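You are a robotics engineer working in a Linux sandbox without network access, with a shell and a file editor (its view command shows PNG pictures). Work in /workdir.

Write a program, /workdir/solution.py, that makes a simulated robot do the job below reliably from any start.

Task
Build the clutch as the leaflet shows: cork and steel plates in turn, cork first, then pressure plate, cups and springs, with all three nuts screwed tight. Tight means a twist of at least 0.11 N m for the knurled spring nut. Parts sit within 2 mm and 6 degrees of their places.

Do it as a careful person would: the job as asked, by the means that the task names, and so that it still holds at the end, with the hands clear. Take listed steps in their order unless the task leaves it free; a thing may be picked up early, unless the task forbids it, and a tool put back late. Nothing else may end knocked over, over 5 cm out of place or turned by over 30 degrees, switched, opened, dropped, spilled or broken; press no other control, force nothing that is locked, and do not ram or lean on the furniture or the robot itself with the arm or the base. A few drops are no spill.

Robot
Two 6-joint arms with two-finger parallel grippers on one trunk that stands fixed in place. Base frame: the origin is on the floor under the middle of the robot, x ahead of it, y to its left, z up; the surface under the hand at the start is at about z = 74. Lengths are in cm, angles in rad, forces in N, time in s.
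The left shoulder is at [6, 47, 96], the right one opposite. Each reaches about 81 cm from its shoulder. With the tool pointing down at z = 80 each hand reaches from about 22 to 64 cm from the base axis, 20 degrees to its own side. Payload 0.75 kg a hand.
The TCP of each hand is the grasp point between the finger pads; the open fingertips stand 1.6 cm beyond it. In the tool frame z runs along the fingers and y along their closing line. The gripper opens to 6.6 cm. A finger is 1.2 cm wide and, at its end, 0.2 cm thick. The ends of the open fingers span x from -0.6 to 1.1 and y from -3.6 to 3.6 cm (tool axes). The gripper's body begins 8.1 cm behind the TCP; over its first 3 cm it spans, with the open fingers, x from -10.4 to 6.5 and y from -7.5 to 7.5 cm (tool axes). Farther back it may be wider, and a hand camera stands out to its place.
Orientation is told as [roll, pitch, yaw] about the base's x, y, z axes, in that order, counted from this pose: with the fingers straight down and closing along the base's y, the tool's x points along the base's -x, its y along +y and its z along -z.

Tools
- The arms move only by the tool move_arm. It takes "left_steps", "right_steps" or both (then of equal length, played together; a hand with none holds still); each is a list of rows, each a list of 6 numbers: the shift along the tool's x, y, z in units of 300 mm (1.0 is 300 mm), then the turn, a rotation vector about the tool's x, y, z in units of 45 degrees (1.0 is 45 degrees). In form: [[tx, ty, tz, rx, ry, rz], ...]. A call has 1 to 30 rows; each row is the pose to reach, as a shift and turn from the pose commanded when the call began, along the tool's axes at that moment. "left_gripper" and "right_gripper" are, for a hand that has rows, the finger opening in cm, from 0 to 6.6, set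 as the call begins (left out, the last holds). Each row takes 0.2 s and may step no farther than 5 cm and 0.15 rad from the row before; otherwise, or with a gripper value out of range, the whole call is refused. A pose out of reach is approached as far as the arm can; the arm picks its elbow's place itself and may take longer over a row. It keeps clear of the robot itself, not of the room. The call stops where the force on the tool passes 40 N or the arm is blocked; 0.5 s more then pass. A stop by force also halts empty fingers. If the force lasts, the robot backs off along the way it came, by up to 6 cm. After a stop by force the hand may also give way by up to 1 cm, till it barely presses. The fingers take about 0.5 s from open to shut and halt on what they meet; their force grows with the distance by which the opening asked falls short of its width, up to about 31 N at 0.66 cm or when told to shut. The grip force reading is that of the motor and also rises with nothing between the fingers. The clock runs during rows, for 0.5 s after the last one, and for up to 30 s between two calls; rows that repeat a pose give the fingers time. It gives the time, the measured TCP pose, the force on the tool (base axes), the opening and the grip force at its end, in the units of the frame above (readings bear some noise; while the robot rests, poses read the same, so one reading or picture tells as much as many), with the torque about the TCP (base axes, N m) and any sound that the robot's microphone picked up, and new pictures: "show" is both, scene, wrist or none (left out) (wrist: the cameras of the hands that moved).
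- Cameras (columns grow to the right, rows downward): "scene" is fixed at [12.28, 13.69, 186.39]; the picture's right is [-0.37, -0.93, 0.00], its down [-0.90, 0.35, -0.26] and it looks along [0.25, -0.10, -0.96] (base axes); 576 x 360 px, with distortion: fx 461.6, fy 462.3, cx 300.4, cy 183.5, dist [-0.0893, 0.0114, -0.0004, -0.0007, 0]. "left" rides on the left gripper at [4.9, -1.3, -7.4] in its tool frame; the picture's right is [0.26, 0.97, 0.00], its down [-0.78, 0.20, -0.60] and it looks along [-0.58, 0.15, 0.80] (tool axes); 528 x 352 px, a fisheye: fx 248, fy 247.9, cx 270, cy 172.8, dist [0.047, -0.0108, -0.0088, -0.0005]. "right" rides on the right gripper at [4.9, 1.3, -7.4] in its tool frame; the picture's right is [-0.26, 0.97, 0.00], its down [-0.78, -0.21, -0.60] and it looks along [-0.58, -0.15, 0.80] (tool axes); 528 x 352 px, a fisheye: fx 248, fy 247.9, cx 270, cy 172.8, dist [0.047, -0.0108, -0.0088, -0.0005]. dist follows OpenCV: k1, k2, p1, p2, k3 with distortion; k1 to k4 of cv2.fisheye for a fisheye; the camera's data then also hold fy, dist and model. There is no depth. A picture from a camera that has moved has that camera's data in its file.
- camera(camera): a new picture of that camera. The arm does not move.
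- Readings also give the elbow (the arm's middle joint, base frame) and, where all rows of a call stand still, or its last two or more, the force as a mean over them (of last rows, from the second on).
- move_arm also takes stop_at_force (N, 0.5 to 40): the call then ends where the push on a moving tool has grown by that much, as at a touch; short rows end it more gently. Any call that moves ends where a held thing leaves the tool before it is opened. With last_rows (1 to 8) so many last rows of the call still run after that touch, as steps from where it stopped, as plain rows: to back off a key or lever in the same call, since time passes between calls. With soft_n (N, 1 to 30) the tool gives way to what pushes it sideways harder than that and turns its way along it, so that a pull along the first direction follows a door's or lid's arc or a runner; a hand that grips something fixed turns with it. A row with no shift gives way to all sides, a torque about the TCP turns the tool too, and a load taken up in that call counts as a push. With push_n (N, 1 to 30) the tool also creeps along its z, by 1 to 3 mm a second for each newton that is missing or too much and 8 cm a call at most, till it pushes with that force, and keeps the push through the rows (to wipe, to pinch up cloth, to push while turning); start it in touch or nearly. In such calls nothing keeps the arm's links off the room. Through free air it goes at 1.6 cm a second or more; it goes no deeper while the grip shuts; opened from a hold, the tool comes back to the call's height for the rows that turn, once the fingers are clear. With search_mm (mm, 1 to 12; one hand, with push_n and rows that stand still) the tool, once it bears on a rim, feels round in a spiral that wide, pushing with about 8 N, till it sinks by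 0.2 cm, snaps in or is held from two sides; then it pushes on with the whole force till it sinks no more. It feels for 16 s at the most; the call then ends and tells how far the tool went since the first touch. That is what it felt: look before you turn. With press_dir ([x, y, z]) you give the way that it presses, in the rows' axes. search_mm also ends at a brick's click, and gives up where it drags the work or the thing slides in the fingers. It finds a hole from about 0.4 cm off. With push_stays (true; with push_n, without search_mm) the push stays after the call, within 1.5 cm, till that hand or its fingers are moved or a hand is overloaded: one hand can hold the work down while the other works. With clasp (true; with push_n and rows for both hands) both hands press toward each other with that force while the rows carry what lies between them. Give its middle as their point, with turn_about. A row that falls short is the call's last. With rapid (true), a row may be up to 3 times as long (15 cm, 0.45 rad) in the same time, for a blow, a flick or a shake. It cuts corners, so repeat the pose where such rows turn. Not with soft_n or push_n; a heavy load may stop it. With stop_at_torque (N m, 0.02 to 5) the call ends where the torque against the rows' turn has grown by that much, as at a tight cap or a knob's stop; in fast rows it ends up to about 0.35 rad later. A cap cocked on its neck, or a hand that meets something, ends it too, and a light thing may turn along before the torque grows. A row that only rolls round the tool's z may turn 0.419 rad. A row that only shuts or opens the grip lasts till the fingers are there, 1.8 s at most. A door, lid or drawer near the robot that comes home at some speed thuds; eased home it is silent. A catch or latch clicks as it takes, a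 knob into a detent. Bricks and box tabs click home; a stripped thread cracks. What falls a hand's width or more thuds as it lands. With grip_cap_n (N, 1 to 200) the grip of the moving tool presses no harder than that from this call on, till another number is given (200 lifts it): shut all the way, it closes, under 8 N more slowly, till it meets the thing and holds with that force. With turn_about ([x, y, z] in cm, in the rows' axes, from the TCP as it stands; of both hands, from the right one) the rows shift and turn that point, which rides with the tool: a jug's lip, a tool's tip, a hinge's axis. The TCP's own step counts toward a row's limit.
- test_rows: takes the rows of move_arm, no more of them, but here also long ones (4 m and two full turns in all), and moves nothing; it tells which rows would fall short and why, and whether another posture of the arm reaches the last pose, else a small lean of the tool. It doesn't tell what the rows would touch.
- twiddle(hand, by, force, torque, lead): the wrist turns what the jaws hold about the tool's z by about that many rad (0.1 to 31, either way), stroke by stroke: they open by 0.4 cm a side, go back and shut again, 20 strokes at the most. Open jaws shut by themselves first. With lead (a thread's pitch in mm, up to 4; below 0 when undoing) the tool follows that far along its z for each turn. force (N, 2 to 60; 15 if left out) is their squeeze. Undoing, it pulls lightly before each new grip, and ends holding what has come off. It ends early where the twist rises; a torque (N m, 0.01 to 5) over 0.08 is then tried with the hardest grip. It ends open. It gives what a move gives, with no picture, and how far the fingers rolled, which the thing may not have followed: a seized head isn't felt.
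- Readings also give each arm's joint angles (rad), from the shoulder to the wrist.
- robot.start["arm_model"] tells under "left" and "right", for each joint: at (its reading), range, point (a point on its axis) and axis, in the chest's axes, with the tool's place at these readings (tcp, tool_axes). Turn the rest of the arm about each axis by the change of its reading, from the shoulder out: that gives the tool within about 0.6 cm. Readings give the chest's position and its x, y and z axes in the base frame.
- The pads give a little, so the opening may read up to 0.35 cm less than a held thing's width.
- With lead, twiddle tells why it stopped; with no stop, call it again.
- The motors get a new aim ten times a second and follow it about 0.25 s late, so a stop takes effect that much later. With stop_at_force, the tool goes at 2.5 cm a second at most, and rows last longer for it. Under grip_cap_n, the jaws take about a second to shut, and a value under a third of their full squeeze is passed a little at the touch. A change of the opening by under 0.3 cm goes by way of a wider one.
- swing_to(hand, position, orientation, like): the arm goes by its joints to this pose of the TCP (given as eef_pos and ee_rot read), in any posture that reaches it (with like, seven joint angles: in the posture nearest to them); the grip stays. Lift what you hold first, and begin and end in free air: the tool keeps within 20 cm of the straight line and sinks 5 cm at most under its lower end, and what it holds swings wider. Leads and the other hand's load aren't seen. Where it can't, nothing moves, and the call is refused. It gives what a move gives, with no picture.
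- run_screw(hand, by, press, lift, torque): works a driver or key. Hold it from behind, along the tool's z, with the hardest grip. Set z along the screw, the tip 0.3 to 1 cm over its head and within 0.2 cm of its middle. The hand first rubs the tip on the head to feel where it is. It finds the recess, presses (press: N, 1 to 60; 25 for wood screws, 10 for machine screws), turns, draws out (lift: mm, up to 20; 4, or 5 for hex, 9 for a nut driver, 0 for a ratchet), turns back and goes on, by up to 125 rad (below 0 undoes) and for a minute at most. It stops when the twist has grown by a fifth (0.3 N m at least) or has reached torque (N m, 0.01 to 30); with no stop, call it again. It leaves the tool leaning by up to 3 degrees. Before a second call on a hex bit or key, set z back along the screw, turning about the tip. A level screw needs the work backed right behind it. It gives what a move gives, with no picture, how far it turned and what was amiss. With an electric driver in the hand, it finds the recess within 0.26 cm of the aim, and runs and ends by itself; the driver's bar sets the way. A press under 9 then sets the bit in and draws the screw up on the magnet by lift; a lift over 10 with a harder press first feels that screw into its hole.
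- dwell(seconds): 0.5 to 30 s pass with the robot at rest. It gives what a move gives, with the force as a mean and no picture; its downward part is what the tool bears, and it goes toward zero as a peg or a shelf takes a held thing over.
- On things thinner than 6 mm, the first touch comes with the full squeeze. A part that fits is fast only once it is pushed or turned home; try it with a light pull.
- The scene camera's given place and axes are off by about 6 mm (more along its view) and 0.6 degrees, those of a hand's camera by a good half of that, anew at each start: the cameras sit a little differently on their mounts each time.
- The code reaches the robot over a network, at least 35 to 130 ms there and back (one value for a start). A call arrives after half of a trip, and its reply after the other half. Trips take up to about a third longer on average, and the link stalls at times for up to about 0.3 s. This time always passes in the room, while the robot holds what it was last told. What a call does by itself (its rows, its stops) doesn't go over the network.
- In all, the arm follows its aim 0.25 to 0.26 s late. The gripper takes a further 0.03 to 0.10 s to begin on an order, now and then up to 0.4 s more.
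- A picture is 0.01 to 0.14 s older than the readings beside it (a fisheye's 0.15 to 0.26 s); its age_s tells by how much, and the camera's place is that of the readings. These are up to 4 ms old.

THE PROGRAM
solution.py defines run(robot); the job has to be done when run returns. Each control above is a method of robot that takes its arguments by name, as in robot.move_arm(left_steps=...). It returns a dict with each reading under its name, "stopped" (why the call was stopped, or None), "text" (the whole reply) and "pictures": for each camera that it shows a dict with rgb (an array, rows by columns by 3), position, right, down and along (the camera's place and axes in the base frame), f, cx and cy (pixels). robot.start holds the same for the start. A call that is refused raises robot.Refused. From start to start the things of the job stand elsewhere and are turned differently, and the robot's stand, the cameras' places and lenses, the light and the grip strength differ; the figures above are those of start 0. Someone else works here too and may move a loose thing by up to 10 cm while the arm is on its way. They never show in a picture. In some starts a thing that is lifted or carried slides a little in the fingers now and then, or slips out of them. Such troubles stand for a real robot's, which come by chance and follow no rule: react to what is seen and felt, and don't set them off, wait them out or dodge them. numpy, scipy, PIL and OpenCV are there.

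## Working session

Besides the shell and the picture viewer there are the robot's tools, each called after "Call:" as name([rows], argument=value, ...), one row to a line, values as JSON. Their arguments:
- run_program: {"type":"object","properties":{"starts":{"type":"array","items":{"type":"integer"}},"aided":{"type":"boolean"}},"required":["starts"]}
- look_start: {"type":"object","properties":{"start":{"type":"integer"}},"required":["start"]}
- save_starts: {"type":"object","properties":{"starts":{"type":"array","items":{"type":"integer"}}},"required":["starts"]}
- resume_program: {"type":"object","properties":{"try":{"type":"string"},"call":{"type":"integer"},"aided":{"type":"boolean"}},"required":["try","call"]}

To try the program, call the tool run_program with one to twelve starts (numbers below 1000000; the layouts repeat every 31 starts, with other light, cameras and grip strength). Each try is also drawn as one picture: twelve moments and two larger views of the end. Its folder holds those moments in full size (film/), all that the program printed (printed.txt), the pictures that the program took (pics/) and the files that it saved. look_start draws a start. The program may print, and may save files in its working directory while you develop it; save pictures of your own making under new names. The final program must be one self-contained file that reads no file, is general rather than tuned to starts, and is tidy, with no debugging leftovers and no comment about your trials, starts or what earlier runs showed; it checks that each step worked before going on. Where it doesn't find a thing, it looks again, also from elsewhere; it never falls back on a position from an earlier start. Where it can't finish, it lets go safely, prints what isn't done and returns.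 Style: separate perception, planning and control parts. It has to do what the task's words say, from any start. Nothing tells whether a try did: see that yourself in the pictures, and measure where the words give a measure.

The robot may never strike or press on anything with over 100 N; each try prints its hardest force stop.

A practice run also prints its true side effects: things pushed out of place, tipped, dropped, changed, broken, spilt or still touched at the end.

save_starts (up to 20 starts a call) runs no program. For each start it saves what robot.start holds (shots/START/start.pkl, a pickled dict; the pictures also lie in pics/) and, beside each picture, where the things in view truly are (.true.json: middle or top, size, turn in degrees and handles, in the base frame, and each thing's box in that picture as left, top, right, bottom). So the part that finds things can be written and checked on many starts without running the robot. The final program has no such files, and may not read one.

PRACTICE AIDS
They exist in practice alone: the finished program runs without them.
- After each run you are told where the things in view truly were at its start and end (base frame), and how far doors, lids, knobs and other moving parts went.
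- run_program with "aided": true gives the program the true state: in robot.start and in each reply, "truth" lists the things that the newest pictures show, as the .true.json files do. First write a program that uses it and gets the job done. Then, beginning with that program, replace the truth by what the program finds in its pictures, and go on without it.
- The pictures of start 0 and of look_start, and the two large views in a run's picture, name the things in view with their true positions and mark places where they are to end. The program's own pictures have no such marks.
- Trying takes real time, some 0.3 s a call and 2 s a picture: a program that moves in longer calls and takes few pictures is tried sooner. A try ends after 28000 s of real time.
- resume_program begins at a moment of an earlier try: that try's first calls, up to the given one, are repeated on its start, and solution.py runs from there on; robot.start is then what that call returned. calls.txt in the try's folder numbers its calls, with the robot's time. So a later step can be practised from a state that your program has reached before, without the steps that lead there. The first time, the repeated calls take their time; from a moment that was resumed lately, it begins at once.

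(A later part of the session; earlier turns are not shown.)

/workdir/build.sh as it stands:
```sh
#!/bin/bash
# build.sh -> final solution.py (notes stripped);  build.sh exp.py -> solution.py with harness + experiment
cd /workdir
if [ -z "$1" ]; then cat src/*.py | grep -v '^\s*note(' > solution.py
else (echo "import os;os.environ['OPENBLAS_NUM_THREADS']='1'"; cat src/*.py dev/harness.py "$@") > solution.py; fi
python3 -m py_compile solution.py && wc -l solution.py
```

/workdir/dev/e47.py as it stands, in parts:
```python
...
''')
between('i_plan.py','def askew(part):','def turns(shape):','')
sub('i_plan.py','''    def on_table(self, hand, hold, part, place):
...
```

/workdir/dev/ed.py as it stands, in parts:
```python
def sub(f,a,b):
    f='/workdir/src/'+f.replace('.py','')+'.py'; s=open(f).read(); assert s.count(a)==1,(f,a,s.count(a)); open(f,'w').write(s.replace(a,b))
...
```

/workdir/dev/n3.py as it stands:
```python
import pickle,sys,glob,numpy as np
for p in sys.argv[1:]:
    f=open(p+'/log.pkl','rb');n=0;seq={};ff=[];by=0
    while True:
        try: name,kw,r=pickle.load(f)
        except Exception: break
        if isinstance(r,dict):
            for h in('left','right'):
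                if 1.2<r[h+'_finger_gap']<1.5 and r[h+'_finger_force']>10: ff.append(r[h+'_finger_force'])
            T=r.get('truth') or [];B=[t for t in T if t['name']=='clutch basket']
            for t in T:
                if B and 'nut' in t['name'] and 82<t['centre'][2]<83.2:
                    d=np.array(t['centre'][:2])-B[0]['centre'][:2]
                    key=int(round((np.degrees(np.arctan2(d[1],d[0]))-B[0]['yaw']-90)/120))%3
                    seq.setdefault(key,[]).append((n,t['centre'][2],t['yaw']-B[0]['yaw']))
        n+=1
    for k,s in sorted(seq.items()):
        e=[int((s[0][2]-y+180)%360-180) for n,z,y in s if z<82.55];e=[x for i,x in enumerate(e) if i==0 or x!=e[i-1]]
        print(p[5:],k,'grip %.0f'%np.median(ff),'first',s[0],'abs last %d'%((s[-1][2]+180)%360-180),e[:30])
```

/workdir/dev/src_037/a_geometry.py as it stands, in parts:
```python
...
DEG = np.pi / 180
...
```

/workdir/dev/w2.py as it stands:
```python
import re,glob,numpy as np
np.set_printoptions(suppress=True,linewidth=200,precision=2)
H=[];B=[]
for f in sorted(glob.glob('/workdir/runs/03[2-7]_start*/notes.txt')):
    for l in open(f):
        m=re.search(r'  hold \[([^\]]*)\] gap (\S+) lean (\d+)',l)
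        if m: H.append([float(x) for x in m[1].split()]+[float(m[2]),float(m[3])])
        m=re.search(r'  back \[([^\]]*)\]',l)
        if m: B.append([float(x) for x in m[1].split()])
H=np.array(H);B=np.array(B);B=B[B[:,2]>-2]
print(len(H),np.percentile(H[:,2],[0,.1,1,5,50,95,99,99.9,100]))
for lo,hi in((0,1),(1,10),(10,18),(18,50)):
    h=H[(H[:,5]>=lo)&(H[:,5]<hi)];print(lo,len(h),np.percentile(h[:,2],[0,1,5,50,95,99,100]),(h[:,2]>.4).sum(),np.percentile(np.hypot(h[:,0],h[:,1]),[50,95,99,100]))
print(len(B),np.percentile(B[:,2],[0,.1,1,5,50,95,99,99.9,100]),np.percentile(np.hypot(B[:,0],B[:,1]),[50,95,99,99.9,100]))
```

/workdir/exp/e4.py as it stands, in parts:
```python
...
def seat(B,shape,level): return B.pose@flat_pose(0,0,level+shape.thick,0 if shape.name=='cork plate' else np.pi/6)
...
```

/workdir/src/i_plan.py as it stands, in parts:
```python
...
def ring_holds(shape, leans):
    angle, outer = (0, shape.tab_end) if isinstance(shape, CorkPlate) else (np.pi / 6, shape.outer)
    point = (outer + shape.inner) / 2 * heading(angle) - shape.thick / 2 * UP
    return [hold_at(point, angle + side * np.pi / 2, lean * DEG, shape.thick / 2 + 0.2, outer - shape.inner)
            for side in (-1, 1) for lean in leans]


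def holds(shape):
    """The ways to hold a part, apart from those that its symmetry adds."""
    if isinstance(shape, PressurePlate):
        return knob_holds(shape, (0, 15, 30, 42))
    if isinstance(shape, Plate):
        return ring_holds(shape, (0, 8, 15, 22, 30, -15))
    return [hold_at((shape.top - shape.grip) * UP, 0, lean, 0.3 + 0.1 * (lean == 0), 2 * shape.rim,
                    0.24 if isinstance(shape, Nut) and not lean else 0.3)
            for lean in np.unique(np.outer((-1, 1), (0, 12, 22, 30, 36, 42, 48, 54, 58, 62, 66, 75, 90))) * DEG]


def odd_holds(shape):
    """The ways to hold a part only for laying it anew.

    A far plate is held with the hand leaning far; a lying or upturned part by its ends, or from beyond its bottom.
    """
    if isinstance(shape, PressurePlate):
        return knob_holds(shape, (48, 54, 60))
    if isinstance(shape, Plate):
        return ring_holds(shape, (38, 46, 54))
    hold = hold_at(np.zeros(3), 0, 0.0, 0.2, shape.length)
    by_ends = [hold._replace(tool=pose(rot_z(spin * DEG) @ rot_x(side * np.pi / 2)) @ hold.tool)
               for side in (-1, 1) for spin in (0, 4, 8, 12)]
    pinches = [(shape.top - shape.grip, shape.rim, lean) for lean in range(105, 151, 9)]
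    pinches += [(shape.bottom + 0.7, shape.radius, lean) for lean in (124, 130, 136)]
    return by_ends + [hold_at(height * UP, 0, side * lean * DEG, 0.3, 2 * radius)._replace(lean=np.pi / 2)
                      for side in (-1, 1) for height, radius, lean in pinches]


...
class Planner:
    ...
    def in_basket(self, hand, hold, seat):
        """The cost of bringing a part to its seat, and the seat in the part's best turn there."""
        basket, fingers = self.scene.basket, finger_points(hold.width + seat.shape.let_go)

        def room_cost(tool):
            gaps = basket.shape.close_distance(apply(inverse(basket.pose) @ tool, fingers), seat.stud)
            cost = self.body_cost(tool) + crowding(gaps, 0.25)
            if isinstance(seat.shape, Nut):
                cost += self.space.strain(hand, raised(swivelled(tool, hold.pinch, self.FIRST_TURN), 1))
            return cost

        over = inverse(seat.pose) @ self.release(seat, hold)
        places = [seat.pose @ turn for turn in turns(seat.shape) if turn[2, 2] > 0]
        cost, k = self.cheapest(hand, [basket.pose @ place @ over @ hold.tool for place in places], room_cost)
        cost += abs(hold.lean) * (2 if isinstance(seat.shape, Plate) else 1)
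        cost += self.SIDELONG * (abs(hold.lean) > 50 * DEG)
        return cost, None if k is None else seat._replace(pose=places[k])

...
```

```bash
cd /workdir/dev && sed -n 236,256p ../src/b_shapes.py; sed -n 287,300p ../src/b_shapes.py; cat > e49.py <<'E'
from ed import *
sub('i_plan.py','ring_holds(shape, (0, 8, 15, 22, 30, -15))','ring_holds(shape, (0, 8, 15, 22, 30, 37, 44, -15))')
sub('i_plan.py','ring_holds(shape, (38, 46, 54))','ring_holds(shape, (50, 56))')
sub('i_plan.py','''        cost += self.SIDELONG * (abs(hold.lean) > 50 * DEG)
''','''        cost += 15 * max(hold.lean - 30 * DEG, 0) * isinstance(seat.shape, (CorkPlate, SteelPlate))
        cost += self.SIDELONG * (abs(hold.lean) > 50 * DEG)
''')
E
python3 e49.py; python3 p1.py 29 14 17 1 21 & python3 p1.py 8 27 30 10 25; wait; cat ../exp/modes.py
```

```text
    most_hang, touch_radius, least_share = 0.35, 4.3, 0.4

    @property
    def bottom(self):
        return -self.thick

    def outline(self):
        return joined([arc(self.inner, 0, 60), arc(self.outer, 0, 80)])

    def face(self):
        """Points on the top of the ring that all plates have."""
        return np.concatenate([arc(radius, 0, 72)[0] for radius in (4.1, 4.4, 4.7)])

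    def distance(self, points):
        return np.maximum(cylinder_distance(points, self.outer, -self.thick, 0),
                          self.inner - np.hypot(points[:, 0], points[:, 1]))


class CorkPlate(Plate):
    """A ring with six outer tabs and eighteen cork pads."""

class PressurePlate(Plate):
    """A red disc with three holes and a knob."""

    name, side, symmetry, redness, most_hang = "pressure plate", "right", 3, (0.85, 3.0), 0.5
    inner, outer, thick = 1.0, 5.1, 0.38
    hole, hole_circle, knob, top = 0.84, 2.11, 0.6, 1.2

    def holes(self):
        return np.array([self.hole_circle * heading(k * 2 * np.pi / 3) for k in range(3)])

    def outline(self):
        return arc(self.outer, 0, 90)

    def distance(self, points):
8 [52.8  3.3] cpu 17 co l15:1.0 | st r30:1.8 | co l15:1.0 | st r30:1.8 | co l15:1.1 | st r0:3.8>r30:1.8 | co l-15:1.1 | pr r30:1.5 | cu l22:0.6 | cu l12:0.4 | cu r30:0.9 | sp l22:0.6 | sp l12:0.5 | sp l22:0.7 | nu l30:0.7 [l 20/26 1.0] | nu  [l 10/12 2.6] | nu  [l 16/21 2.6]
27 [53.9  3.5] cpu 17 co l-15:1.2 | st A(0.0 [ 44. -47.  74.])r30:2.5 | co l15:1.2 | st r30:2.5 | co l-15:1.3 | st r30:2.9 | co l-15:1.4 | pr r42:2.1 | cu l30:0.7 | cu l22:0.5 | cu ~l54:6.9>r30:0.7 | sp l30:0.7 | sp l22:0.5 | sp l22:0.7 | nu l30:0.8 [l 21/27 0.9] | nu  [l 12/15 2.6] | nu  [l 18/22 1.2]
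29 [54.9  3.9] cpu 44 co l-15:1.2 | st A(0.0 [ 43. -49.  74.])r37:4.1 | co l-15:1.2 | st r37:4.3 | co l-15:1.3 | st r0:6.0>r37:4.0 | co l-15:1.4 | pr r42:2.1 | cu l30:0.8 | cu l22:0.5 | cu r30:0.8 | sp l30:0.7 | sp l22:0.5 | sp l-30:0.9 | nu l30:0.8 [l 22/28 0.8] | nu  [l 12/15 2.6] | nu  [l 21/26 0.9]
30 [50.4 13.2] cpu 38 co l0:0.4 | st r0:3.2>l15:1.2 | co l0:0.4 | st r0:3.2>l15:1.2 | co l0:0.4 | st r0:3.2>l15:1.2 | co l0:0.7 | pr r15:3.1>l15:1.0 | cu l0:0.1 | cu l0:0.0 | cu l0:0.0 | sp l12:0.5 | sp l36:1.1 | sp ~l66:5.3>l0:0.0 | nu r0:2.2>l0:0.2 [l 0/0 2.6] | nu  [l 0/0 2.6] | nu  [l 0/0 2.6]
14 [58.6 13.5] cpu 30 co l0:0.6 | st A(0.3 [ 58. -37.  74.])l30:2.7 | co l0:0.6 | st r0:3.2>l15:1.2 | co l0:0.7 | st r0:3.3>l15:1.2 | co l0:0.8 | pr r0:3.2>l15:1.1 | cu l22:0.5 | cu l12:0.3 | cu l-22:0.7 | sp l22:0.5 | sp l12:0.3 | sp l42:1.2 | nu r0:2.6>l22:0.6 [l 15/20 2.6] | nu  [l 6/8 2.6] | nu  [l 10/14 2.6]
17 [55.4 -0.5] cpu 19 co l30:1.7 | st A(0.0 [ 48. -53.  74.])r30:2.0 | co l30:1.7 | st r30:2.2 | co l30:1.7 | st r30:3.5 | co l0:3.7>l30:1.7 | pr r30:1.5 | cu ~l36:1.4 | cu l30:0.9 | cu l48:2.9 | sp l36:1.0 | sp l30:0.7 | sp r22:0.6 | nu r42:1.4 [r 30/39 0.6] | nu  [l 22/28 0.8] | nu  [r 20/26 1.0]
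1 [51.7 13. ] cpu 38 co l0:0.4 | st A(0.0 [ 53. -43.  74.])r0:3.4>l22:1.4 | co l0:0.4 | st r0:3.4>l22:1.4 | co l0:0.7 | st r0:3.4>l22:1.4 | co l0:0.7 | pr r0:3.3>l30:1.3 | cu l12:0.3 | cu l0:0.0 | cu l0:0.1 | sp l12:0.3 | sp l0:0.0 | sp l12:0.4 | nu l30:0.9 [l 0/0 2.6] | nu  [l 0/0 2.6] | nu  [l 0/0 2.6]
10 [ 47.6 -10.2] cpu 69 co l0:3.2>r15:1.1 | st r-15:1.0 | co l0:3.1>r15:1.1 | st r-15:1.0 | co l0:3.2>r15:1.1 | st r-15:1.5 | co l0:3.3>r15:1.1 | pr r0:0.4 | cu r0:0.0 | cu r0:0.0 | cu r0:0.0 | sp r0:0.0 | sp r0:0.0 | sp l42:1.2 | nu r0:0.0 [r 0/0 2.6] | nu  [r 0/0 2.6] | nu  [r 0/0 2.6]
21 [55.  28.9] cpu 27 co l0:0.4 | st A(0.1 [ 58. -25.  74.])l-15:1.2 | co l0:0.4 | st r22:3.3>l15:1.1 | co l0:0.5 | st r30:3.3>l-15:1.1 | co l0:0.5 | pr r30:2.7>l0:0.4 | cu l0:0.0 | cu l0:0.0 | cu l0:0.0 | sp l0:0.0 | sp l-12:0.9 | sp  | nu l0:0.0 [l 0/0 2.6] | nu ~l0:14.8>~l58:6.3>l0:0.0 [l 0/0 2.6] | nu  [l 0/0 2.6]
25 [53.8 24.4] cpu 31 co l0:0.4 | st A(0.1 [ 54. -30.  74.])l22:1.7 | co l0:0.4 | st r0:3.2>l15:1.1 | co l0:0.4 | st r0:3.3>l15:1.1 | co l0:0.4 | pr r15:2.5>l0:0.4 | cu l0:0.0 | cu l0:0.0 | cu l0:1.2 | sp l0:0.0 | sp l0:0.0 | sp ~l62:8.9>l0:0.0 | nu l12:0.4 [l 0/0 2.6] | nu  [l 0/0 2.6] | nu  [l 0/0 2.6]
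LIMIT=5600; MODES={}; SPOIL={}
```

```bash
cd /workdir && ./build.sh exp/f2.py
```

```text
3475 solution.py
```

Call:
run_program(starts=[487,518,463,494,459,461,482,486,472,481], aided=true)

```text
start 487: the program ran to its end; ended at 1580 s after 870 calls; force stops 0; side effects: none; picture: runs/038_start487/film.png
truly, at the start (base frame, cm): clutch basket middle [38.4, 12.9, 78.3], turned -10.0 degrees; cork plate middle [42.4, 38.9, 76.5], turned -84.0 degrees; steel plate middle [38.9, -10.9, 76.4], turned -105.0 degrees; cork plate middle [55.9, 38.3, 76.5], turned -72.0 degrees; steel plate middle [38.6, -24.7, 76.4], turned -88.0 degrees; cork plate middle [43.0, 52.7, 76.5], turned -99.0 degrees; steel plate middle [52.2, -24.9, 76.4], turned -111.0 degrees; cork plate middle [56.6, 52.1, 76.5], turned -78.0 degrees; pressure plate middle [42.5, -6.3, 77.1], turned -122.0 degrees; spring cup middle [48.7, 26.4, 76.4], turned 81.0 degrees; clutch spring middle [64.0, 22.3, 75.5], turned 159.0 degrees; spring cup middle [53.2, 23.2, 75.0], turned -30.0 degrees; clutch spring middle [53.2, 9.7, 75.5], turned -59.0 degrees; spring cup middle [59.3, 18.6, 75.0], turned 170.0 degrees; clutch spring middle [61.0, 1.9, 74.6], turned 98.0 degrees; knurled spring nut middle [54.1, 17.1, 74.8], turned -89.0 degrees
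truly, at the end (base frame, cm): clutch basket middle [38.3, 13.0, 78.3], turned -11.0 degrees; cork plate middle [38.3, 13.0, 78.8], turned 109.0 degrees; cork plate middle [38.3, 13.0, 79.3], turned 169.0 degrees; cork plate middle [38.3, 13.0, 79.8], turned 169.0 degrees; pressure plate middle [38.2, 13.0, 80.8], turned 109.0 degrees; spring cup middle [38.6, 15.1, 79.6], turned 24.0 degrees; clutch spring middle [36.2, 12.3, 80.2], turned 128.0 degrees; spring cup middle [36.3, 12.3, 79.6], turned -41.0 degrees; clutch spring middle [38.6, 15.1, 80.2], turned -82.0 degrees; spring cup middle [39.9, 11.7, 79.6], turned 159.0 degrees; clutch spring middle [39.9, 11.7, 80.2], turned 55.0 degrees; knurled spring nut middle [36.3, 12.3, 82.5], turned -111.0 degrees; knurled spring nut middle [39.9, 11.6, 82.5], turned -89.0 degrees; knurled spring nut middle [38.7, 15.1, 82.5], turned 92.0 degrees; clutch parts board middle [49.3, 42.4, 75.1], turned -93.0 degrees; folded blue t-shirt middle [50.9, -63.4, 76.9], turned -89.0 degrees
Setback: the pressure plate is not where it was
Setback: the spring is not where it was
Setback: the fingers missed the spring
The clutch is built, and all three nuts are tight.

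start 518: the program ran to its end; ended at 1717 s after 888 calls; force stops 0; side effects: none; picture: runs/038_start518/film.png
truly, at the start (base frame, cm): clutch basket middle [38.4, 12.9, 78.3], turned -10.0 degrees; cork plate middle [42.4, 38.9, 76.5], turned -84.0 degrees; steel plate middle [38.9, -10.9, 76.4], turned -105.0 degrees; cork plate middle [56.0, 38.3, 76.5], turned -72.0 degrees; steel plate middle [38.6, -24.7, 76.4], turned -88.0 degrees; cork plate middle [43.0, 52.7, 76.5], turned -99.0 degrees; steel plate middle [52.2, -24.9, 76.4], turned -111.0 degrees; cork plate middle [56.6, 52.1, 76.5], turned -78.0 degrees; pressure plate middle [42.5, -6.3, 77.1], turned -122.0 degrees; spring cup middle [48.7, 26.4, 76.4], turned 81.0 degrees; clutch spring middle [64.0, 22.3, 75.5], turned 159.0 degrees; spring cup middle [53.2, 23.2, 75.0], turned -30.0 degrees; clutch spring middle [53.2, 9.7, 75.5], turned -59.0 degrees; spring cup middle [59.3, 18.6, 75.0], turned 170.0 degrees; clutch spring middle [61.0, 1.9, 74.6], turned 98.0 degrees; knurled spring nut middle [54.1, 17.1, 74.8], turned -89.0 degrees
truly, at the end (base frame, cm): clutch basket middle [38.3, 13.1, 78.3], turned -11.0 degrees; cork plate middle [38.2, 13.1, 79.8], turned 169.0 degrees; pressure plate middle [38.3, 13.1, 80.8], turned 109.0 degrees; spring cup middle [38.7, 15.2, 79.6], turned 25.0 degrees; clutch spring middle [36.3, 12.5, 80.2], turned 127.0 degrees; spring cup middle [36.3, 12.5, 79.6], turned -42.0 degrees; spring cup middle [39.8, 11.8, 79.6], turned 157.0 degrees; clutch spring middle [39.9, 11.8, 80.2], turned -115.0 degrees; knurled spring nut middle [36.3, 12.4, 82.5], turned -106.0 degrees; knurled spring nut middle [39.9, 11.7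, 82.5], turned -92.0 degrees; knurled spring nut middle [38.7, 15.2, 82.5], turned 96.0 degrees; clutch parts board middle [49.3, 42.4, 75.1], turned -93.0 degrees; folded blue t-shirt middle [50.9, -63.4, 76.9], turned -89.0 degrees; folded blue t-shirt middle [52.6, -62.9, 74.9], turned -91.0 degrees
Setback: the fingers missed the steel plate
Setback: the fingers missed the spring
Setback: the spring is not where it was
The clutch is built, and all three nuts are tight.

start 463: the program ran to its end; ended at 1684 s after 1033 calls; force stops 0; side effects: none; picture: runs/038_start463/film.png
truly, at the start (base frame, cm): clutch basket middle [54.9, 4.0, 78.3], turned -79.0 degrees; cork plate middle [41.7, 27.7, 76.5], turned -81.0 degrees; steel plate middle [41.6, -22.2, 76.4], turned -100.0 degrees; cork plate middle [55.3, 27.7, 76.5], turned -69.0 degrees; steel plate middle [42.6, -36.0, 76.4], turned -83.0 degrees; cork plate middle [41.7, 41.5, 76.5], turned -96.0 degrees; steel plate middle [56.1, -35.0, 76.4], turned -106.0 degrees; cork plate middle [55.3, 41.5, 76.5], turned -75.0 degrees; pressure plate middle [41.7, -21.5, 77.3], turned -121.0 degrees; spring cup middle [31.1, 6.7, 75.0], turned -27.0 degrees; clutch spring middle [38.5, -2.5, 75.5], turned -142.0 degrees; spring cup middle [31.1, -8.7, 75.0], turned -103.0 degrees; clutch spring middle [33.8, 34.4, 75.5], turned 169.0 degrees; spring cup middle [65.1, 40.9, 75.0], turned 151.0 degrees; clutch spring middle [41.6, 7.2, 75.5], turned -89.0 degrees; knurled spring nut middle [33.3, -5.0, 74.8], turned -100.0 degrees
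truly, at the end (base frame, cm): clutch basket middle [54.7, 4.2, 78.3], turned -80.0 degrees; cork plate middle [54.7, 4.2, 78.8], turned 100.0 degrees; cork plate middle [54.7, 4.2, 79.3], turned -140.0 degrees; cork plate middle [54.7, 4.2, 78.3], turned 100.0 degrees; cork plate middle [54.7, 4.2, 79.8], turned -140.0 degrees; pressure plate middle [54.6, 4.2, 80.8], turned 160.0 degrees; spring cup middle [54.0, 2.2, 79.6], turned -91.0 degrees; clutch spring middle [56.7, 4.5, 80.2], turned -106.0 degrees; spring cup middle [56.7, 4.5, 79.6], turned -51.0 degrees; clutch spring middle [54.0, 2.2, 80.2], turned -3.0 degrees; spring cup middle [53.3, 5.8, 79.6], turned 115.0 degrees; clutch spring middle [53.3, 5.8, 80.2], turned -82.0 degrees; knurled spring nut middle [56.8, 4.6, 82.5], turned -52.0 degrees; knurled spring nut middle [54.0, 2.2, 82.5], turned 159.0 degrees; knurled spring nut middle [53.3, 5.8, 82.5], turned 101.0 degrees; clutch parts board middle [48.5, 31.5, 75.1], turned -90.0 degrees
Setback: a part slipped out of the fingers
Setback: a part slipped out of the fingers
Setback: a part slipped out of the fingers
The clutch is built, and all three nuts are tight.

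start 494: the program ran to its end; ended at 1594 s after 990 calls; force stops 0; side effects: none; picture: runs/038_start494/film.png
truly, at the start (base frame, cm): clutch basket middle [54.9, 4.0, 78.3], turned -79.0 degrees; cork plate middle [41.7, 27.7, 76.5], turned -81.0 degrees; steel plate middle [41.6, -22.2, 76.4], turned -100.0 degrees; cork plate middle [55.3, 27.7, 76.5], turned -69.0 degrees; steel plate middle [42.6, -36.0, 76.4], turned -83.0 degrees; cork plate middle [41.7, 41.5, 76.5], turned -96.0 degrees; steel plate middle [56.1, -35.0, 76.4], turned -106.0 degrees; cork plate middle [55.3, 41.5, 76.5], turned -75.0 degrees; pressure plate middle [41.7, -21.5, 77.3], turned -121.0 degrees; spring cup middle [31.1, 6.7, 75.0], turned -27.0 degrees; clutch spring middle [38.5, -2.5, 75.5], turned -142.0 degrees; spring cup middle [31.1, -8.7, 75.0], turned -103.0 degrees; clutch spring middle [33.8, 34.4, 75.5], turned 169.0 degrees; spring cup middle [65.1, 40.9, 75.0], turned 151.0 degrees; clutch spring middle [41.6, 7.2, 75.5], turned -89.0 degrees; knurled spring nut middle [33.3, -5.0, 74.8], turned -100.0 degrees
truly, at the end (base frame, cm): clutch basket middle [54.0, 4.4, 78.3], turned -80.0 degrees; cork plate middle [54.0, 4.4, 79.3], turned 100.0 degrees; cork plate middle [54.0, 4.4, 78.8], turned -140.0 degrees; cork plate middle [54.0, 4.4, 78.3], turned 100.0 degrees; cork plate middle [54.0, 4.4, 79.8], turned -140.0 degrees; pressure plate middle [54.0, 4.4, 80.8], turned -79.0 degrees; spring cup middle [53.3, 2.4, 79.6], turned -32.0 degrees; clutch spring middle [56.1, 4.8, 80.2], turned -108.0 degrees; spring cup middle [56.1, 4.8, 79.6], turned -49.0 degrees; clutch spring middle [53.2, 2.4, 80.2], turned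 -3.0 degrees; spring cup middle [52.6, 6.0, 79.6], turned 113.0 degrees; clutch spring middle [52.6, 6.0, 80.2], turned -82.0 degrees; knurled spring nut middle [56.1, 4.8, 82.5], turned -62.0 degrees; knurled spring nut middle [53.3, 2.4, 82.5], turned 79.0 degrees; knurled spring nut middle [52.7, 6.0, 82.5], turned 95.0 degrees; clutch parts board middle [48.5, 31.5, 75.1], turned -90.0 degrees
Setback: a part slipped out of the fingers
Setback: no nut is in its place
The clutch is built, and all three nuts are tight.

start 459: the program ran to its end; ended at 1542 s after 888 calls; force stops 0; side effects: none; picture: runs/038_start459/film.png
truly, at the start (base frame, cm): clutch basket middle [53.8, 24.4, 78.3], turned -96.0 degrees; cork plate middle [38.4, 49.3, 76.5], turned -81.0 degrees; steel plate middle [43.6, -3.7, 76.4], turned -103.0 degrees; cork plate middle [52.0, 49.4, 76.5], turned -69.0 degrees; steel plate middle [43.8, -17.5, 76.4], turned -84.0 degrees; cork plate middle [38.3, 63.1, 76.5], turned -96.0 degrees; steel plate middle [57.4, -17.3, 76.4], turned -109.0 degrees; cork plate middle [51.9, 63.2, 76.5], turned -75.0 degrees; pressure plate middle [51.8, -13.1, 77.3], turned 52.0 degrees; spring cup middle [38.8, 39.1, 76.4], turned 4.0 degrees; clutch spring middle [56.4, 35.0, 74.6], turned -179.0 degrees; spring cup middle [30.7, 39.8, 75.0], turned 132.0 degrees; clutch spring middle [32.2, 22.1, 75.5], turned 2.0 degrees; spring cup middle [31.6, 30.9, 75.0], turned -147.0 degrees; clutch spring middle [32.4, 14.7, 75.5], turned -37.0 degrees; knurled spring nut middle [30.5, -8.3, 74.8], turned 139.0 degrees
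truly, at the end (base frame, cm): clutch basket middle [53.3, 24.6, 78.3], turned -97.0 degrees; cork plate middle [53.3, 24.5, 79.8], turned 143.0 degrees; pressure plate middle [53.4, 24.6, 80.8], turned 145.0 degrees; spring cup middle [52.5, 26.5, 79.6], turned -3.0 degrees; clutch spring middle [52.1, 22.9, 80.2], turned -128.0 degrees; spring cup middle [52.1, 22.9, 79.6], turned 155.0 degrees; clutch spring middle [52.6, 26.5, 80.2], turned 22.0 degrees; spring cup middle [55.4, 24.4, 79.6], turned -138.0 degrees; clutch spring middle [55.4, 24.3, 80.2], turned -16.0 degrees; knurled spring nut middle [52.5, 26.5, 82.5], turned 172.0 degrees; knurled spring nut middle [52.1, 22.9, 82.5], turned -167.0 degrees; knurled spring nut middle [55.4, 24.3, 82.5], turned -10.0 degrees; clutch parts board middle [45.2, 53.1, 75.1], turned -90.0 degrees; folded blue t-shirt middle [50.9, -53.4, 76.9], turned -89.0 degrees; folded blue t-shirt middle [52.6, -52.9, 74.9], turned -91.0 degrees
Setback: the fingers missed the nut on its stud
Setback: the fingers missed the nut
Setback: the fingers missed the nut
Setback: the fingers missed the nut on its stud
The clutch is built, and all three nuts are tight.

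start 461: the program ran to its end; ended at 1432 s after 862 calls; force stops 0; side effects: none; picture: runs/038_start461/film.png
truly, at the start (base frame, cm): clutch basket middle [53.9, 3.5, 78.3], turned -90.0 degrees; cork plate middle [43.3, 28.7, 76.5], turned -77.0 degrees; steel plate middle [41.3, -19.6, 76.4], turned -102.0 degrees; cork plate middle [56.9, 29.7, 76.5], turned -65.0 degrees; steel plate middle [41.8, -33.4, 76.4], turned -85.0 degrees; cork plate middle [42.3, 42.4, 76.5], turned -92.0 degrees; steel plate middle [55.4, -32.9, 76.4], turned -108.0 degrees; cork plate middle [55.8, 43.4, 76.5], turned -71.0 degrees; pressure plate middle [54.2, -22.8, 76.9], turned 100.0 degrees; spring cup middle [36.0, 17.9, 74.9], turned -51.0 degrees; clutch spring middle [42.7, 16.6, 76.9], turned 84.0 degrees; spring cup middle [32.1, 0.4, 75.0], turned -49.0 degrees; clutch spring middle [33.7, 25.7, 75.5], turned 110.0 degrees; spring cup middle [30.6, -6.3, 75.0], turned 162.0 degrees; clutch spring middle [38.3, -0.1, 75.5], turned -159.0 degrees; knurled spring nut middle [41.6, -3.0, 74.8], turned -149.0 degrees
truly, at the end (base frame, cm): clutch basket middle [53.4, 3.7, 78.3], turned -92.0 degrees; cork plate middle [53.4, 3.6, 78.3], turned -152.0 degrees; cork plate middle [53.4, 3.6, 78.8], turned -32.0 degrees; cork plate middle [53.4, 3.7, 79.3], turned 88.0 degrees; cork plate middle [53.4, 3.7, 79.8], turned -152.0 degrees; pressure plate middle [53.4, 3.7, 80.8], turned 147.0 degrees; spring cup middle [52.2, 2.0, 79.6], turned 165.0 degrees; clutch spring middle [52.4, 5.6, 80.2], turned 108.0 degrees; spring cup middle [52.4, 5.6, 79.6], turned -19.0 degrees; clutch spring middle [52.3, 2.0, 80.2], turned 163.0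 degrees; spring cup middle [55.5, 3.6, 79.6], turned -167.0 degrees; clutch spring middle [55.5, 3.6, 80.2], turned 179.0 degrees; knurled spring nut middle [55.5, 3.6, 82.5], turned -115.0 degrees; knurled spring nut middle [52.3, 1.9, 82.5], turned -86.0 degrees; knurled spring nut middle [52.4, 5.5, 82.5], turned -91.0 degrees; clutch parts board middle [49.8, 33.0, 75.1], turned -86.0 degrees
Setback: a part slipped out of the fingers
Setback: the fingers missed the spring cup
The clutch is built, and all three nuts are tight.

start 482: the program ran to its end; ended at 1967 s after 1334 calls; force stops 0; side effects: none; picture: runs/038_start482/film.png
truly, at the start (base frame, cm): clutch basket middle [55.4, -0.5, 78.3], turned -93.0 degrees; cork plate middle [46.7, 22.7, 76.5], turned -81.0 degrees; steel plate middle [47.3, -26.3, 76.4], turned -102.0 degrees; cork plate middle [60.3, 22.7, 76.5], turned -69.0 degrees; steel plate middle [47.7, -40.1, 76.4], turned -83.0 degrees; cork plate middle [46.7, 36.5, 76.5], turned -96.0 degrees; steel plate middle [61.3, -39.6, 76.4], turned -108.0 degrees; cork plate middle [60.3, 36.5, 76.5], turned -75.0 degrees; pressure plate middle [60.8, -40.7, 77.3], turned -72.0 degrees; spring cup middle [43.1, 7.4, 74.9], turned -174.0 degrees; clutch spring middle [41.4, -4.6, 75.5], turned 7.0 degrees; spring cup middle [66.6, 8.6, 75.0], turned 34.0 degrees; clutch spring middle [69.1, 35.6, 75.5], turned 174.0 degrees; spring cup middle [36.0, 23.9, 75.0], turned -142.0 degrees; clutch spring middle [42.1, -0.4, 75.5], turned -147.0 degrees; knurled spring nut middle [38.0, -28.3, 74.8], turned 102.0 degrees
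truly, at the end (base frame, cm): clutch basket middle [55.4, -0.5, 78.3], turned -94.0 degrees; cork plate middle [55.4, -0.5, 78.8], turned -94.0 degrees; cork plate middle [55.4, -0.5, 78.3], turned -34.0 degrees; cork plate middle [55.4, -0.5, 79.8], turned -154.0 degrees; cork plate middle [55.4, -0.5, 79.3], turned -94.0 degrees; pressure plate middle [55.4, -0.6, 80.8], turned 25.0 degrees; spring cup middle [54.2, -2.3, 79.6], turned -60.0 degrees; clutch spring middle [54.4, 1.3, 80.2], turned 13.0 degrees; spring cup middle [54.5, 1.3, 79.6], turned 12.0 degrees; clutch spring middle [54.2, -2.3, 80.2], turned 111.0 degrees; spring cup middle [57.5, -0.7, 79.6], turned -50.0 degrees; clutch spring middle [57.5, -0.7, 80.2], turned -134.0 degrees; knurled spring nut middle [54.3, -2.3, 82.5], turned -169.0 degrees; knurled spring nut middle [57.5, -0.7, 82.5], turned 102.0 degrees; knurled spring nut middle [54.5, 1.3, 82.5], turned -142.0 degrees; clutch fittings board middle [54.2, -29.8, 75.1], turned -88.0 degrees
Setback: a part slipped out of the fingers
Setback: a part slipped out of the fingers
Setback: the steel plate slipped out
The clutch is built, and all three nuts are tight.

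start 486: the program ran to its end; ended at 1591 s after 907 calls; force stops 0; side effects: none; picture: runs/038_start486/film.png
truly, at the start (base frame, cm): clutch basket middle [55.0, 28.9, 78.3], turned -98.0 degrees; cork plate middle [46.8, 54.9, 76.5], turned -78.0 degrees; steel plate middle [45.6, 2.7, 76.4], turned -99.0 degrees; cork plate middle [60.4, 55.6, 76.5], turned -66.0 degrees; steel plate middle [46.7, -11.0, 76.4], turned -80.0 degrees; cork plate middle [46.0, 68.6, 76.5], turned -93.0 degrees; steel plate middle [60.3, -9.9, 76.4], turned -105.0 degrees; cork plate middle [59.6, 69.4, 76.5], turned -72.0 degrees; pressure plate middle [45.6, -11.5, 77.3], turned -40.0 degrees; spring cup middle [37.1, 30.2, 75.0], turned -142.0 degrees; clutch spring middle [65.7, 26.5, 75.5], turned -9.0 degrees; spring cup middle [41.8, 42.8, 76.4], turned 110.0 degrees; clutch spring middle [41.1, 20.0, 75.5], turned -156.0 degrees; spring cup middle [35.6, 58.5, 75.0], turned -151.0 degrees; clutch spring middle [56.0, 11.3, 76.9], turned -61.0 degrees; knurled spring nut middle [42.4, 31.2, 74.8], turned -174.0 degrees
truly, at the end (base frame, cm): clutch basket middle [54.9, 29.0, 78.3], turned -99.0 degrees; cork plate middle [54.9, 28.9, 79.8], turned 21.0 degrees; pressure plate middle [54.9, 29.0, 80.8], turned -99.0 degrees; spring cup middle [56.9, 28.7, 79.6], turned -134.0 degrees; clutch spring middle [53.6, 27.4, 80.2], turned -167.0 degrees; spring cup middle [53.6, 27.3, 79.6], turned 113.0 degrees; clutch spring middle [56.9, 28.7, 80.2], turned -140.0 degrees; spring cup middle [54.1, 31.0, 79.6], turned 151.0 degrees; clutch spring middle [54.1, 31.0, 80.2], turned -60.0 degrees; knurled spring nut middle [54.1, 30.9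, 82.5], turned -173.0 degrees; knurled spring nut middle [53.6, 27.3, 82.5], turned 168.0 degrees; knurled spring nut middle [57.0, 28.6, 82.5], turned -91.0 degrees; folded blue t-shirt middle [55.9, -48.4, 76.9], turned -89.0 degrees; clutch parts board middle [53.4, 59.0, 75.1], turned -87.0 degrees; folded blue t-shirt middle [57.6, -47.9, 74.9], turned -91.0 degrees
Setback: the fingers missed the steel plate
Setback: a part slipped out of the fingers
Setback: the fingers missed the nut on its stud
The clutch is built, and all three nuts are tight.

start 472: the program ran to its end; ended at 1871 s after 1041 calls; force stops 0; side effects: none; picture: runs/038_start472/film.png
truly, at the start (base frame, cm): clutch basket middle [52.8, 13.7, 78.3], turned 27.0 degrees; cork plate middle [51.7, 37.7, 76.5], turned -81.0 degrees; steel plate middle [51.7, -9.7, 76.4], turned -104.0 degrees; cork plate middle [65.3, 37.7, 76.5], turned -69.0 degrees; steel plate middle [51.7, -23.5, 76.4], turned -87.0 degrees; cork plate middle [51.7, 51.5, 76.5], turned -96.0 degrees; steel plate middle [65.3, -23.5, 76.4], turned -110.0 degrees; cork plate middle [65.3, 51.5, 76.5], turned -75.0 degrees; pressure plate middle [59.4, -14.1, 77.0], turned 107.0 degrees; spring cup middle [42.6, 40.9, 75.0], turned 68.0 degrees; clutch spring middle [70.7, 23.6, 75.5], turned -68.0 degrees; spring cup middle [66.0, 9.4, 75.0], turned 15.0 degrees; clutch spring middle [58.5, 25.9, 76.9], turned 177.0 degrees; spring cup middle [67.3, 23.8, 75.0], turned -161.0 degrees; clutch spring middle [69.2, -8.7, 76.9], turned -91.0 degrees; knurled spring nut middle [43.4, -1.1, 74.7], turned 92.0 degrees
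truly, at the end (base frame, cm): clutch basket middle [49.5, 15.0, 78.3], turned 37.0 degrees; cork plate middle [49.5, 15.0, 79.8], turned -83.0 degrees; pressure plate middle [49.4, 15.0, 80.8], turned 36.0 degrees; spring cup middle [48.2, 16.8, 79.6], turned 59.0 degrees; clutch spring middle [48.5, 13.2, 80.2], turned -66.0 degrees; spring cup middle [51.6, 15.2, 79.6], turned -70.0 degrees; spring cup middle [48.6, 13.1, 79.6], turned -131.0 degrees; clutch spring middle [51.6, 15.2, 80.2], turned -104.0 degrees; knurled spring nut middle [48.6, 13.1, 82.5], turned -84.0 degrees; knurled spring nut middle [48.2, 16.7, 82.5], turned -114.0 degrees; knurled spring nut middle [51.6, 15.3, 82.5], turned -31.0 degrees; clutch parts board middle [58.5, 41.5, 75.1], turned -90.0 degrees; folded blue t-shirt middle [60.9, -63.4, 76.9], turned -89.0 degrees; folded blue t-shirt middle [62.6, -62.9, 74.9], turned -91.0 degrees
Setback: a part slipped out of the fingers
Setback: a part slipped out of the fingers
Setback: a part slipped out of the fingers
Setback: the steel plate hangs over its place
Setback: the fingers missed the steel plate
Setback: the steel plate is not where it was
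Setback: a part slipped out of the fingers
Setback: the fingers missed the nut on its stud
Setback: the fingers missed the nut on its stud
The clutch is built, and all three nuts are tight.

start 481: the program ran to its end; ended at 1391 s after 797 calls; force stops 0; side effects: none; picture: runs/038_start481/film.png
truly, at the start (base frame, cm): clutch basket middle [51.5, 14.0, 78.3], turned -90.0 degrees; cork plate middle [41.7, 37.7, 76.5], turned -81.0 degrees; steel plate middle [39.7, -13.0, 76.4], turned -97.0 degrees; cork plate middle [55.3, 37.7, 76.5], turned -69.0 degrees; steel plate middle [41.5, -26.7, 76.4], turned -80.0 degrees; cork plate middle [41.7, 51.5, 76.5], turned -96.0 degrees; steel plate middle [55.0, -24.9, 76.4], turned -103.0 degrees; cork plate middle [55.3, 51.5, 76.5], turned -75.0 degrees; pressure plate middle [55.1, -14.4, 77.0], turned 44.0 degrees; spring cup middle [32.3, 53.9, 75.0], turned -56.0 degrees; clutch spring middle [63.7, 6.5, 75.5], turned -176.0 degrees; spring cup middle [56.3, 25.5, 76.4], turned -159.0 degrees; clutch spring middle [37.9, 7.4, 75.5], turned 127.0 degrees; spring cup middle [40.1, 22.5, 75.0], turned -156.0 degrees; clutch spring middle [41.2, 18.9, 75.5], turned 148.0 degrees; knurled spring nut middle [37.2, 13.5, 74.8], turned -166.0 degrees
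truly, at the end (base frame, cm): clutch basket middle [49.3, 15.4, 78.3], turned -100.0 degrees; cork plate middle [49.3, 15.4, 79.8], turned -40.0 degrees; pressure plate middle [49.3, 15.5, 80.8], turned 18.0 degrees; spring cup middle [51.3, 15.0, 79.6], turned -129.0 degrees; clutch spring middle [47.9, 13.9, 80.2], turned 140.0 degrees; spring cup middle [47.9, 13.8, 79.6], turned 140.0 degrees; clutch spring middle [48.6, 17.4, 80.2], turned 96.0 degrees; spring cup middle [48.6, 17.4, 79.6], turned -169.0 degrees; clutch spring middle [51.3, 15.1, 80.2], turned 145.0 degrees; knurled spring nut middle [51.4, 15.0, 82.5], turned -150.0 degrees; knurled spring nut middle [48.0, 13.8, 82.5], turned 24.0 degrees; knurled spring nut middle [48.6, 17.4, 82.5], turned 134.0 degrees; clutch parts board middle [48.5, 41.5, 75.1], turned -90.0 degrees; folded blue t-shirt middle [50.9, -63.4, 76.9], turned -89.0 degrees; folded blue t-shirt middle [52.6, -62.9, 74.9], turned -91.0 degrees; clutch fittings board middle [47.0, -15.9, 75.1], turned -83.0 degrees
Setback: the fingers missed the spring cup
The clutch is built, and all three nuts are tight.
```

```bash
cd /workdir; for s in 459 486 472; do echo == $s; grep -B14 "SETBACK the fingers missed the nut on" runs/038_start$s/notes.txt | cut -c1-170; done; sed -i 's/03\[2-7\]/038/' dev/w2.py; python3 dev/w2.py; python3 dev/n3.py runs/038_start* | cut -c1-200
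```

```text
== 459
[631]     edge -0.40 [-0.21  0.1  -0.39 -0.01]
[632]     edge -0.39 [-0.07  0.07 -0.4   0.  ]
[633]     edge 0.00 [ 0.07  0.01  0.01 -0.  ]
[634]   hold [ 0.01 -0.03 -0.74 -0.  ] gap 1.35 lean 0
[635] STOPPED stopped in row 3 (left hand): the torque grew by the amount asked; the commanded pose is now the measured one
[635] pull True [ 0.01  0.07 -0.14] 1.35
[636] after [-0.04 -0.1   0.08] 1.35
[636] turns 6.72 4
[638]   back [-0.24  0.1  -1.52  0.04] ('TRUE', [52.7, 26.5, 82.5], 176.0, 0) ('TRUE', [53.6, 24.6, 78.3], -95.0, 0)
[638]   basket 0.57 198 [54.1  24.51 74.02] yaw -92.8 lean 0.2 ('TRUE', [53.6, 24.6, 78.3], -95.0, 0)
[639]     edge 0.00 [-0.24  0.17 -0.3  -0.01]
[640]     edge 0.00 [ 0.22 -0.12 -0.05 -0.01]
[641]     edge -1.45 [-0.09 -0.02 -0.71 -0.  ]
[642]   hold [-0.32  0.12 -1.17 -0.  ] gap 0.0 lean 0
[644] SETBACK the fingers missed the nut on its stud
--
[828]     edge 0.00 [ 0.02  0.03 -0.15 -0.  ]
[829]     edge -0.54 [-0.24  0.04 -0.55 -0.01]
[830]     edge -0.55 [-0.04 -0.05 -0.21 -0.  ]
[831]   hold [-0.03  0.01 -0.43  0.  ] gap 1.39 lean 0
[832] STOPPED stopped in row 7 (left hand): the torque grew by the amount asked; the commanded pose is now the measured one
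[832] pull True [ 0.02  0.08 -0.09] 1.38
[833] after [0.05 0.03 0.14] 1.36
[833] turns 6.31 2
[835]   back [-0.23  0.32 -1.13  0.02] ('TRUE', [52.5, 26.5, 82.5], 172.0, 0) ('TRUE', [53.3, 24.6, 78.3], -97.0, 0)
[835]   basket 0.59 183 [53.55 24.53 74.06] yaw -93.3 lean 0.4 ('TRUE', [53.3, 24.6, 78.3], -97.0, 0)
[836]     edge 0.00 [-0.06 -0.01 -0.08 -0.  ]
[837]     edge -0.87 [-0.2   0.16 -0.74 -0.01]
[838]     edge 0.00 [ 0.07  0.   -0.16 -0.  ]
[839]   hold [ 0.02  0.02 -1.29  0.  ] gap 0.01 lean 0
[841] SETBACK the fingers missed the nut on its stud
== 486
[827]     edge 0.00 [-0.06 -0.04 -0.   -0.01]
[828]   hold [-0.06 -0.02  0.19 -0.01] gap 1.36 lean 0
[829] STOPPED stopped in row 3 (left hand): the torque grew by the amount asked; the commanded pose is now the measured one
[829] pull True [-0.09 -0.05 -0.14] 1.38
[830] after [-0.02  0.05  0.12] 1.37
[830] turns 6.52 3
[832]   back [-0.42  0.18 -0.7   0.02] ('TRUE', [54.2, 30.9, 82.5], -173.0, 0) ('TRUE', [54.9, 28.9, 78.3], -99.0, 0)
[832]   basket 0.63 186 [54.73 29.01 74.09] yaw -93.5 lean 0.4 ('TRUE', [54.9, 28.9, 78.3], -99.0, 0)
[833]     edge 0.00 [-0.11  0.11 -0.2  -0.  ]
[834]     edge 0.00 [ 0.16 -0.01 -0.09 -0.  ]
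[835]     edge -0.71 [-0.23  0.14 -0.45 -0.  ]
[836]     edge -0.51 [-0.17 -0.06 -0.43  0.  ]
[837]     edge 0.00 [-0.05  0.01 -0.06  0.  ]
[838]   hold [-0.17  0.16 -0.99  0.  ] gap 0.0 lean 0
[840] SETBACK the fingers missed the nut on its stud
== 472
[646]     edge -0.70 [-0.16  0.11 -0.29  0.  ]
[647]     edge 0.00 [-0.02  0.02 -0.04 -0.  ]
[648]   hold [-0.03 -0.   -0.71 -0.  ] gap 1.36 lean 0
[649] STOPPED stopped in row 4 (left hand): the torque grew by the amount asked; the commanded pose is now the measured one
[649] pull True [ 0.08 -0.02 -0.1 ] 1.38
[650] after [-0.04 -0.01  0.05] 1.38
[650] turns 7.55 8
[652]   back [-0.    0.16 -0.95  0.01] ('TRUE', [43.4, -1.1, 74.7], 92.0, 90) ('TRUE', [49.7, 15.0, 78.3], 38.0, 0)
[652]   basket 0.58 202 [50.62 15.52 73.99] yaw 44.1 lean 0.2 ('TRUE', [49.7, 15.0, 78.3], 38.0, 0)
[653]     edge 0.00 [ 0.06  0.05 -0.03  0.  ]
[654]     edge -0.70 [-0.43  0.14 -0.72 -0.01]
[655]     edge 0.00 [-0.1  -0.06  0.03 -0.01]
[656]     edge 0.00 [-0.06  0.01 -0.17  0.  ]
[657]   hold [-0.3   0.2  -1.39  0.  ] gap 0.0 lean 0
[659] SETBACK the fingers missed the nut on its stud
--
[961]     edge -0.35 [-0.03  0.03  0.02 -0.  ]
[962]   hold [ 0.07 -0.01 -0.17  0.  ] gap 1.35 lean 0
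[963] STOPPED stopped in row 4 (left hand): the torque grew by the amount asked; the commanded pose is now the measured one
[963] pull True [ 0.02  0.12 -0.1 ] 1.39
[964] after [0.07 0.   0.13] 1.39
[964] turns 6.31 2
[966]   back [-0.14  0.23 -0.78  0.02] ('TRUE', [48.6, 13.1, 82.5], -84.0, 0) ('TRUE', [49.5, 15.0, 78.3], 37.0, 0)
[966]   basket 0.66 134 [50.33 15.16 73.97] yaw 43.3 lean 0.1 ('TRUE', [49.5, 15.0, 78.3], 37.0, 0)
[967]     edge 0.00 [-0.16  0.22 -0.53 -0.  ]
[968]     edge 0.00 [-0.06 -0.05 -0.51 -0.  ]
[969]     edge -1.41 [-0.13  0.06 -0.98 -0.  ]
[970]     edge 0.00 [ 0.19 -0.12 -0.13 -0.  ]
[971]     edge 0.00 [-0.18  0.16 -0.34 -0.  ]
[972]   hold [-0.21  0.16 -2.07 -0.  ] gap 0.0 lean 0
[974] SETBACK the fingers missed the nut on its stud
632 [-2.07 -1.64 -0.75 -0.44  0.    0.26  0.3   0.34  0.38]
0 321 [-2.07 -1.13 -0.5  -0.04  0.26  0.29  0.32] 0 [0.07 0.19 0.24 0.36]
1 4 [-0.3  -0.3  -0.29 -0.2   0.15  0.19  0.2 ] 0 [0.12 0.15 0.15 0.15]
10 49 [-0.59 -0.58 -0.36  0.01  0.22  0.27  0.29] 0 [0.08 0.18 0.21 0.21]
18 258 [-1.16 -0.6  -0.31  0.02  0.26  0.31  0.38] 0 [0.1  0.25 0.36 0.44]
591 [-1.9  -1.87 -1.65 -1.27 -0.15  0.31  0.49  0.83  0.88] [0.24 0.57 0.72 1.05 1.23]
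038_start459 1 grip 31 first (542, 83.1, -72.0) abs last -91 [-51, -50, -5, 12, 13, 15, 16, 17, 18, 19, 20, 19]
038_start459 2 grip 31 first (759, 83.1, 259.0) abs last -39 []
038_start461 0 grip 33 first (367, 83.1, 1.0) abs last -23 [-151, -30, -28, 19, 20, 21, 22, 23, 24]
038_start463 0 grip 33 first (388, 83.1, 48.0) abs last 28 [-136, -135, -51, 8, 9, 12, 13, 14, 16, 17, 18, 19, 20, 21, 20, 21, 20]
038_start472 1 grip 28 first (700, 83.1, -103.0) abs last -121 [-46, -1, 8, 9, 10, 11, 12, 13, 12, 13, 14, 15, 16, 17, 18, 17, 18]
038_start481 0 grip 31 first (400, 83.1, -32.0) abs last -50 [-46, -45, -2, -1, 8, 10, 13, 16, 17, 18, 19, 18]
038_start481 1 grip 31 first (548, 83.1, 209.0) abs last -127 [-32, -31, -26, -25, -24]
038_start481 2 grip 31 first (673, 83.1, 145.0) abs last 124 [-47, -46, -2, -1, 11, 13, 14, 15, 17, 18, 19, 21]
038_start482 0 grip 20 first (731, 82.5, 196.0) abs last -164 [0]
038_start482 2 grip 20 first (1045, 83.1, -51.0) abs last -75 [-53, -51, 2, 8, 9, 10, 11, 14, 15, 16, 18, 20, 22, 23, 24]
038_start486 1 grip 26 first (549, 83.1, -55.0) abs last -74 [-47, -1, 6, 7, 9, 11, 13, 14, 15, 16, 17, 18, 19, 20, 19]
038_start487 1 grip 25 first (563, 83.1, -78.0) abs last -100 [-58, -57, -10, 7, 9, 10, 12, 14, 16, 17, 18, 19, 20, 21, 22, 23, 22]
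038_start494 0 grip 33 first (356, 83.1, 50.0) abs last 18 [-104, -102, -2, 16, 17, 20, 21, 22, 25, 27, 28, 29, 30, 32, 31, 32, 31, 32]
038_start518 1 grip 22 first (573, 83.1, -73.0) abs last -95 [-56, -55, -10, 7, 8, 9, 10, 11, 10, 12, 13, 14, 15, 16, 17, 18, 19, 20, 21, 22, 23, 22]
```

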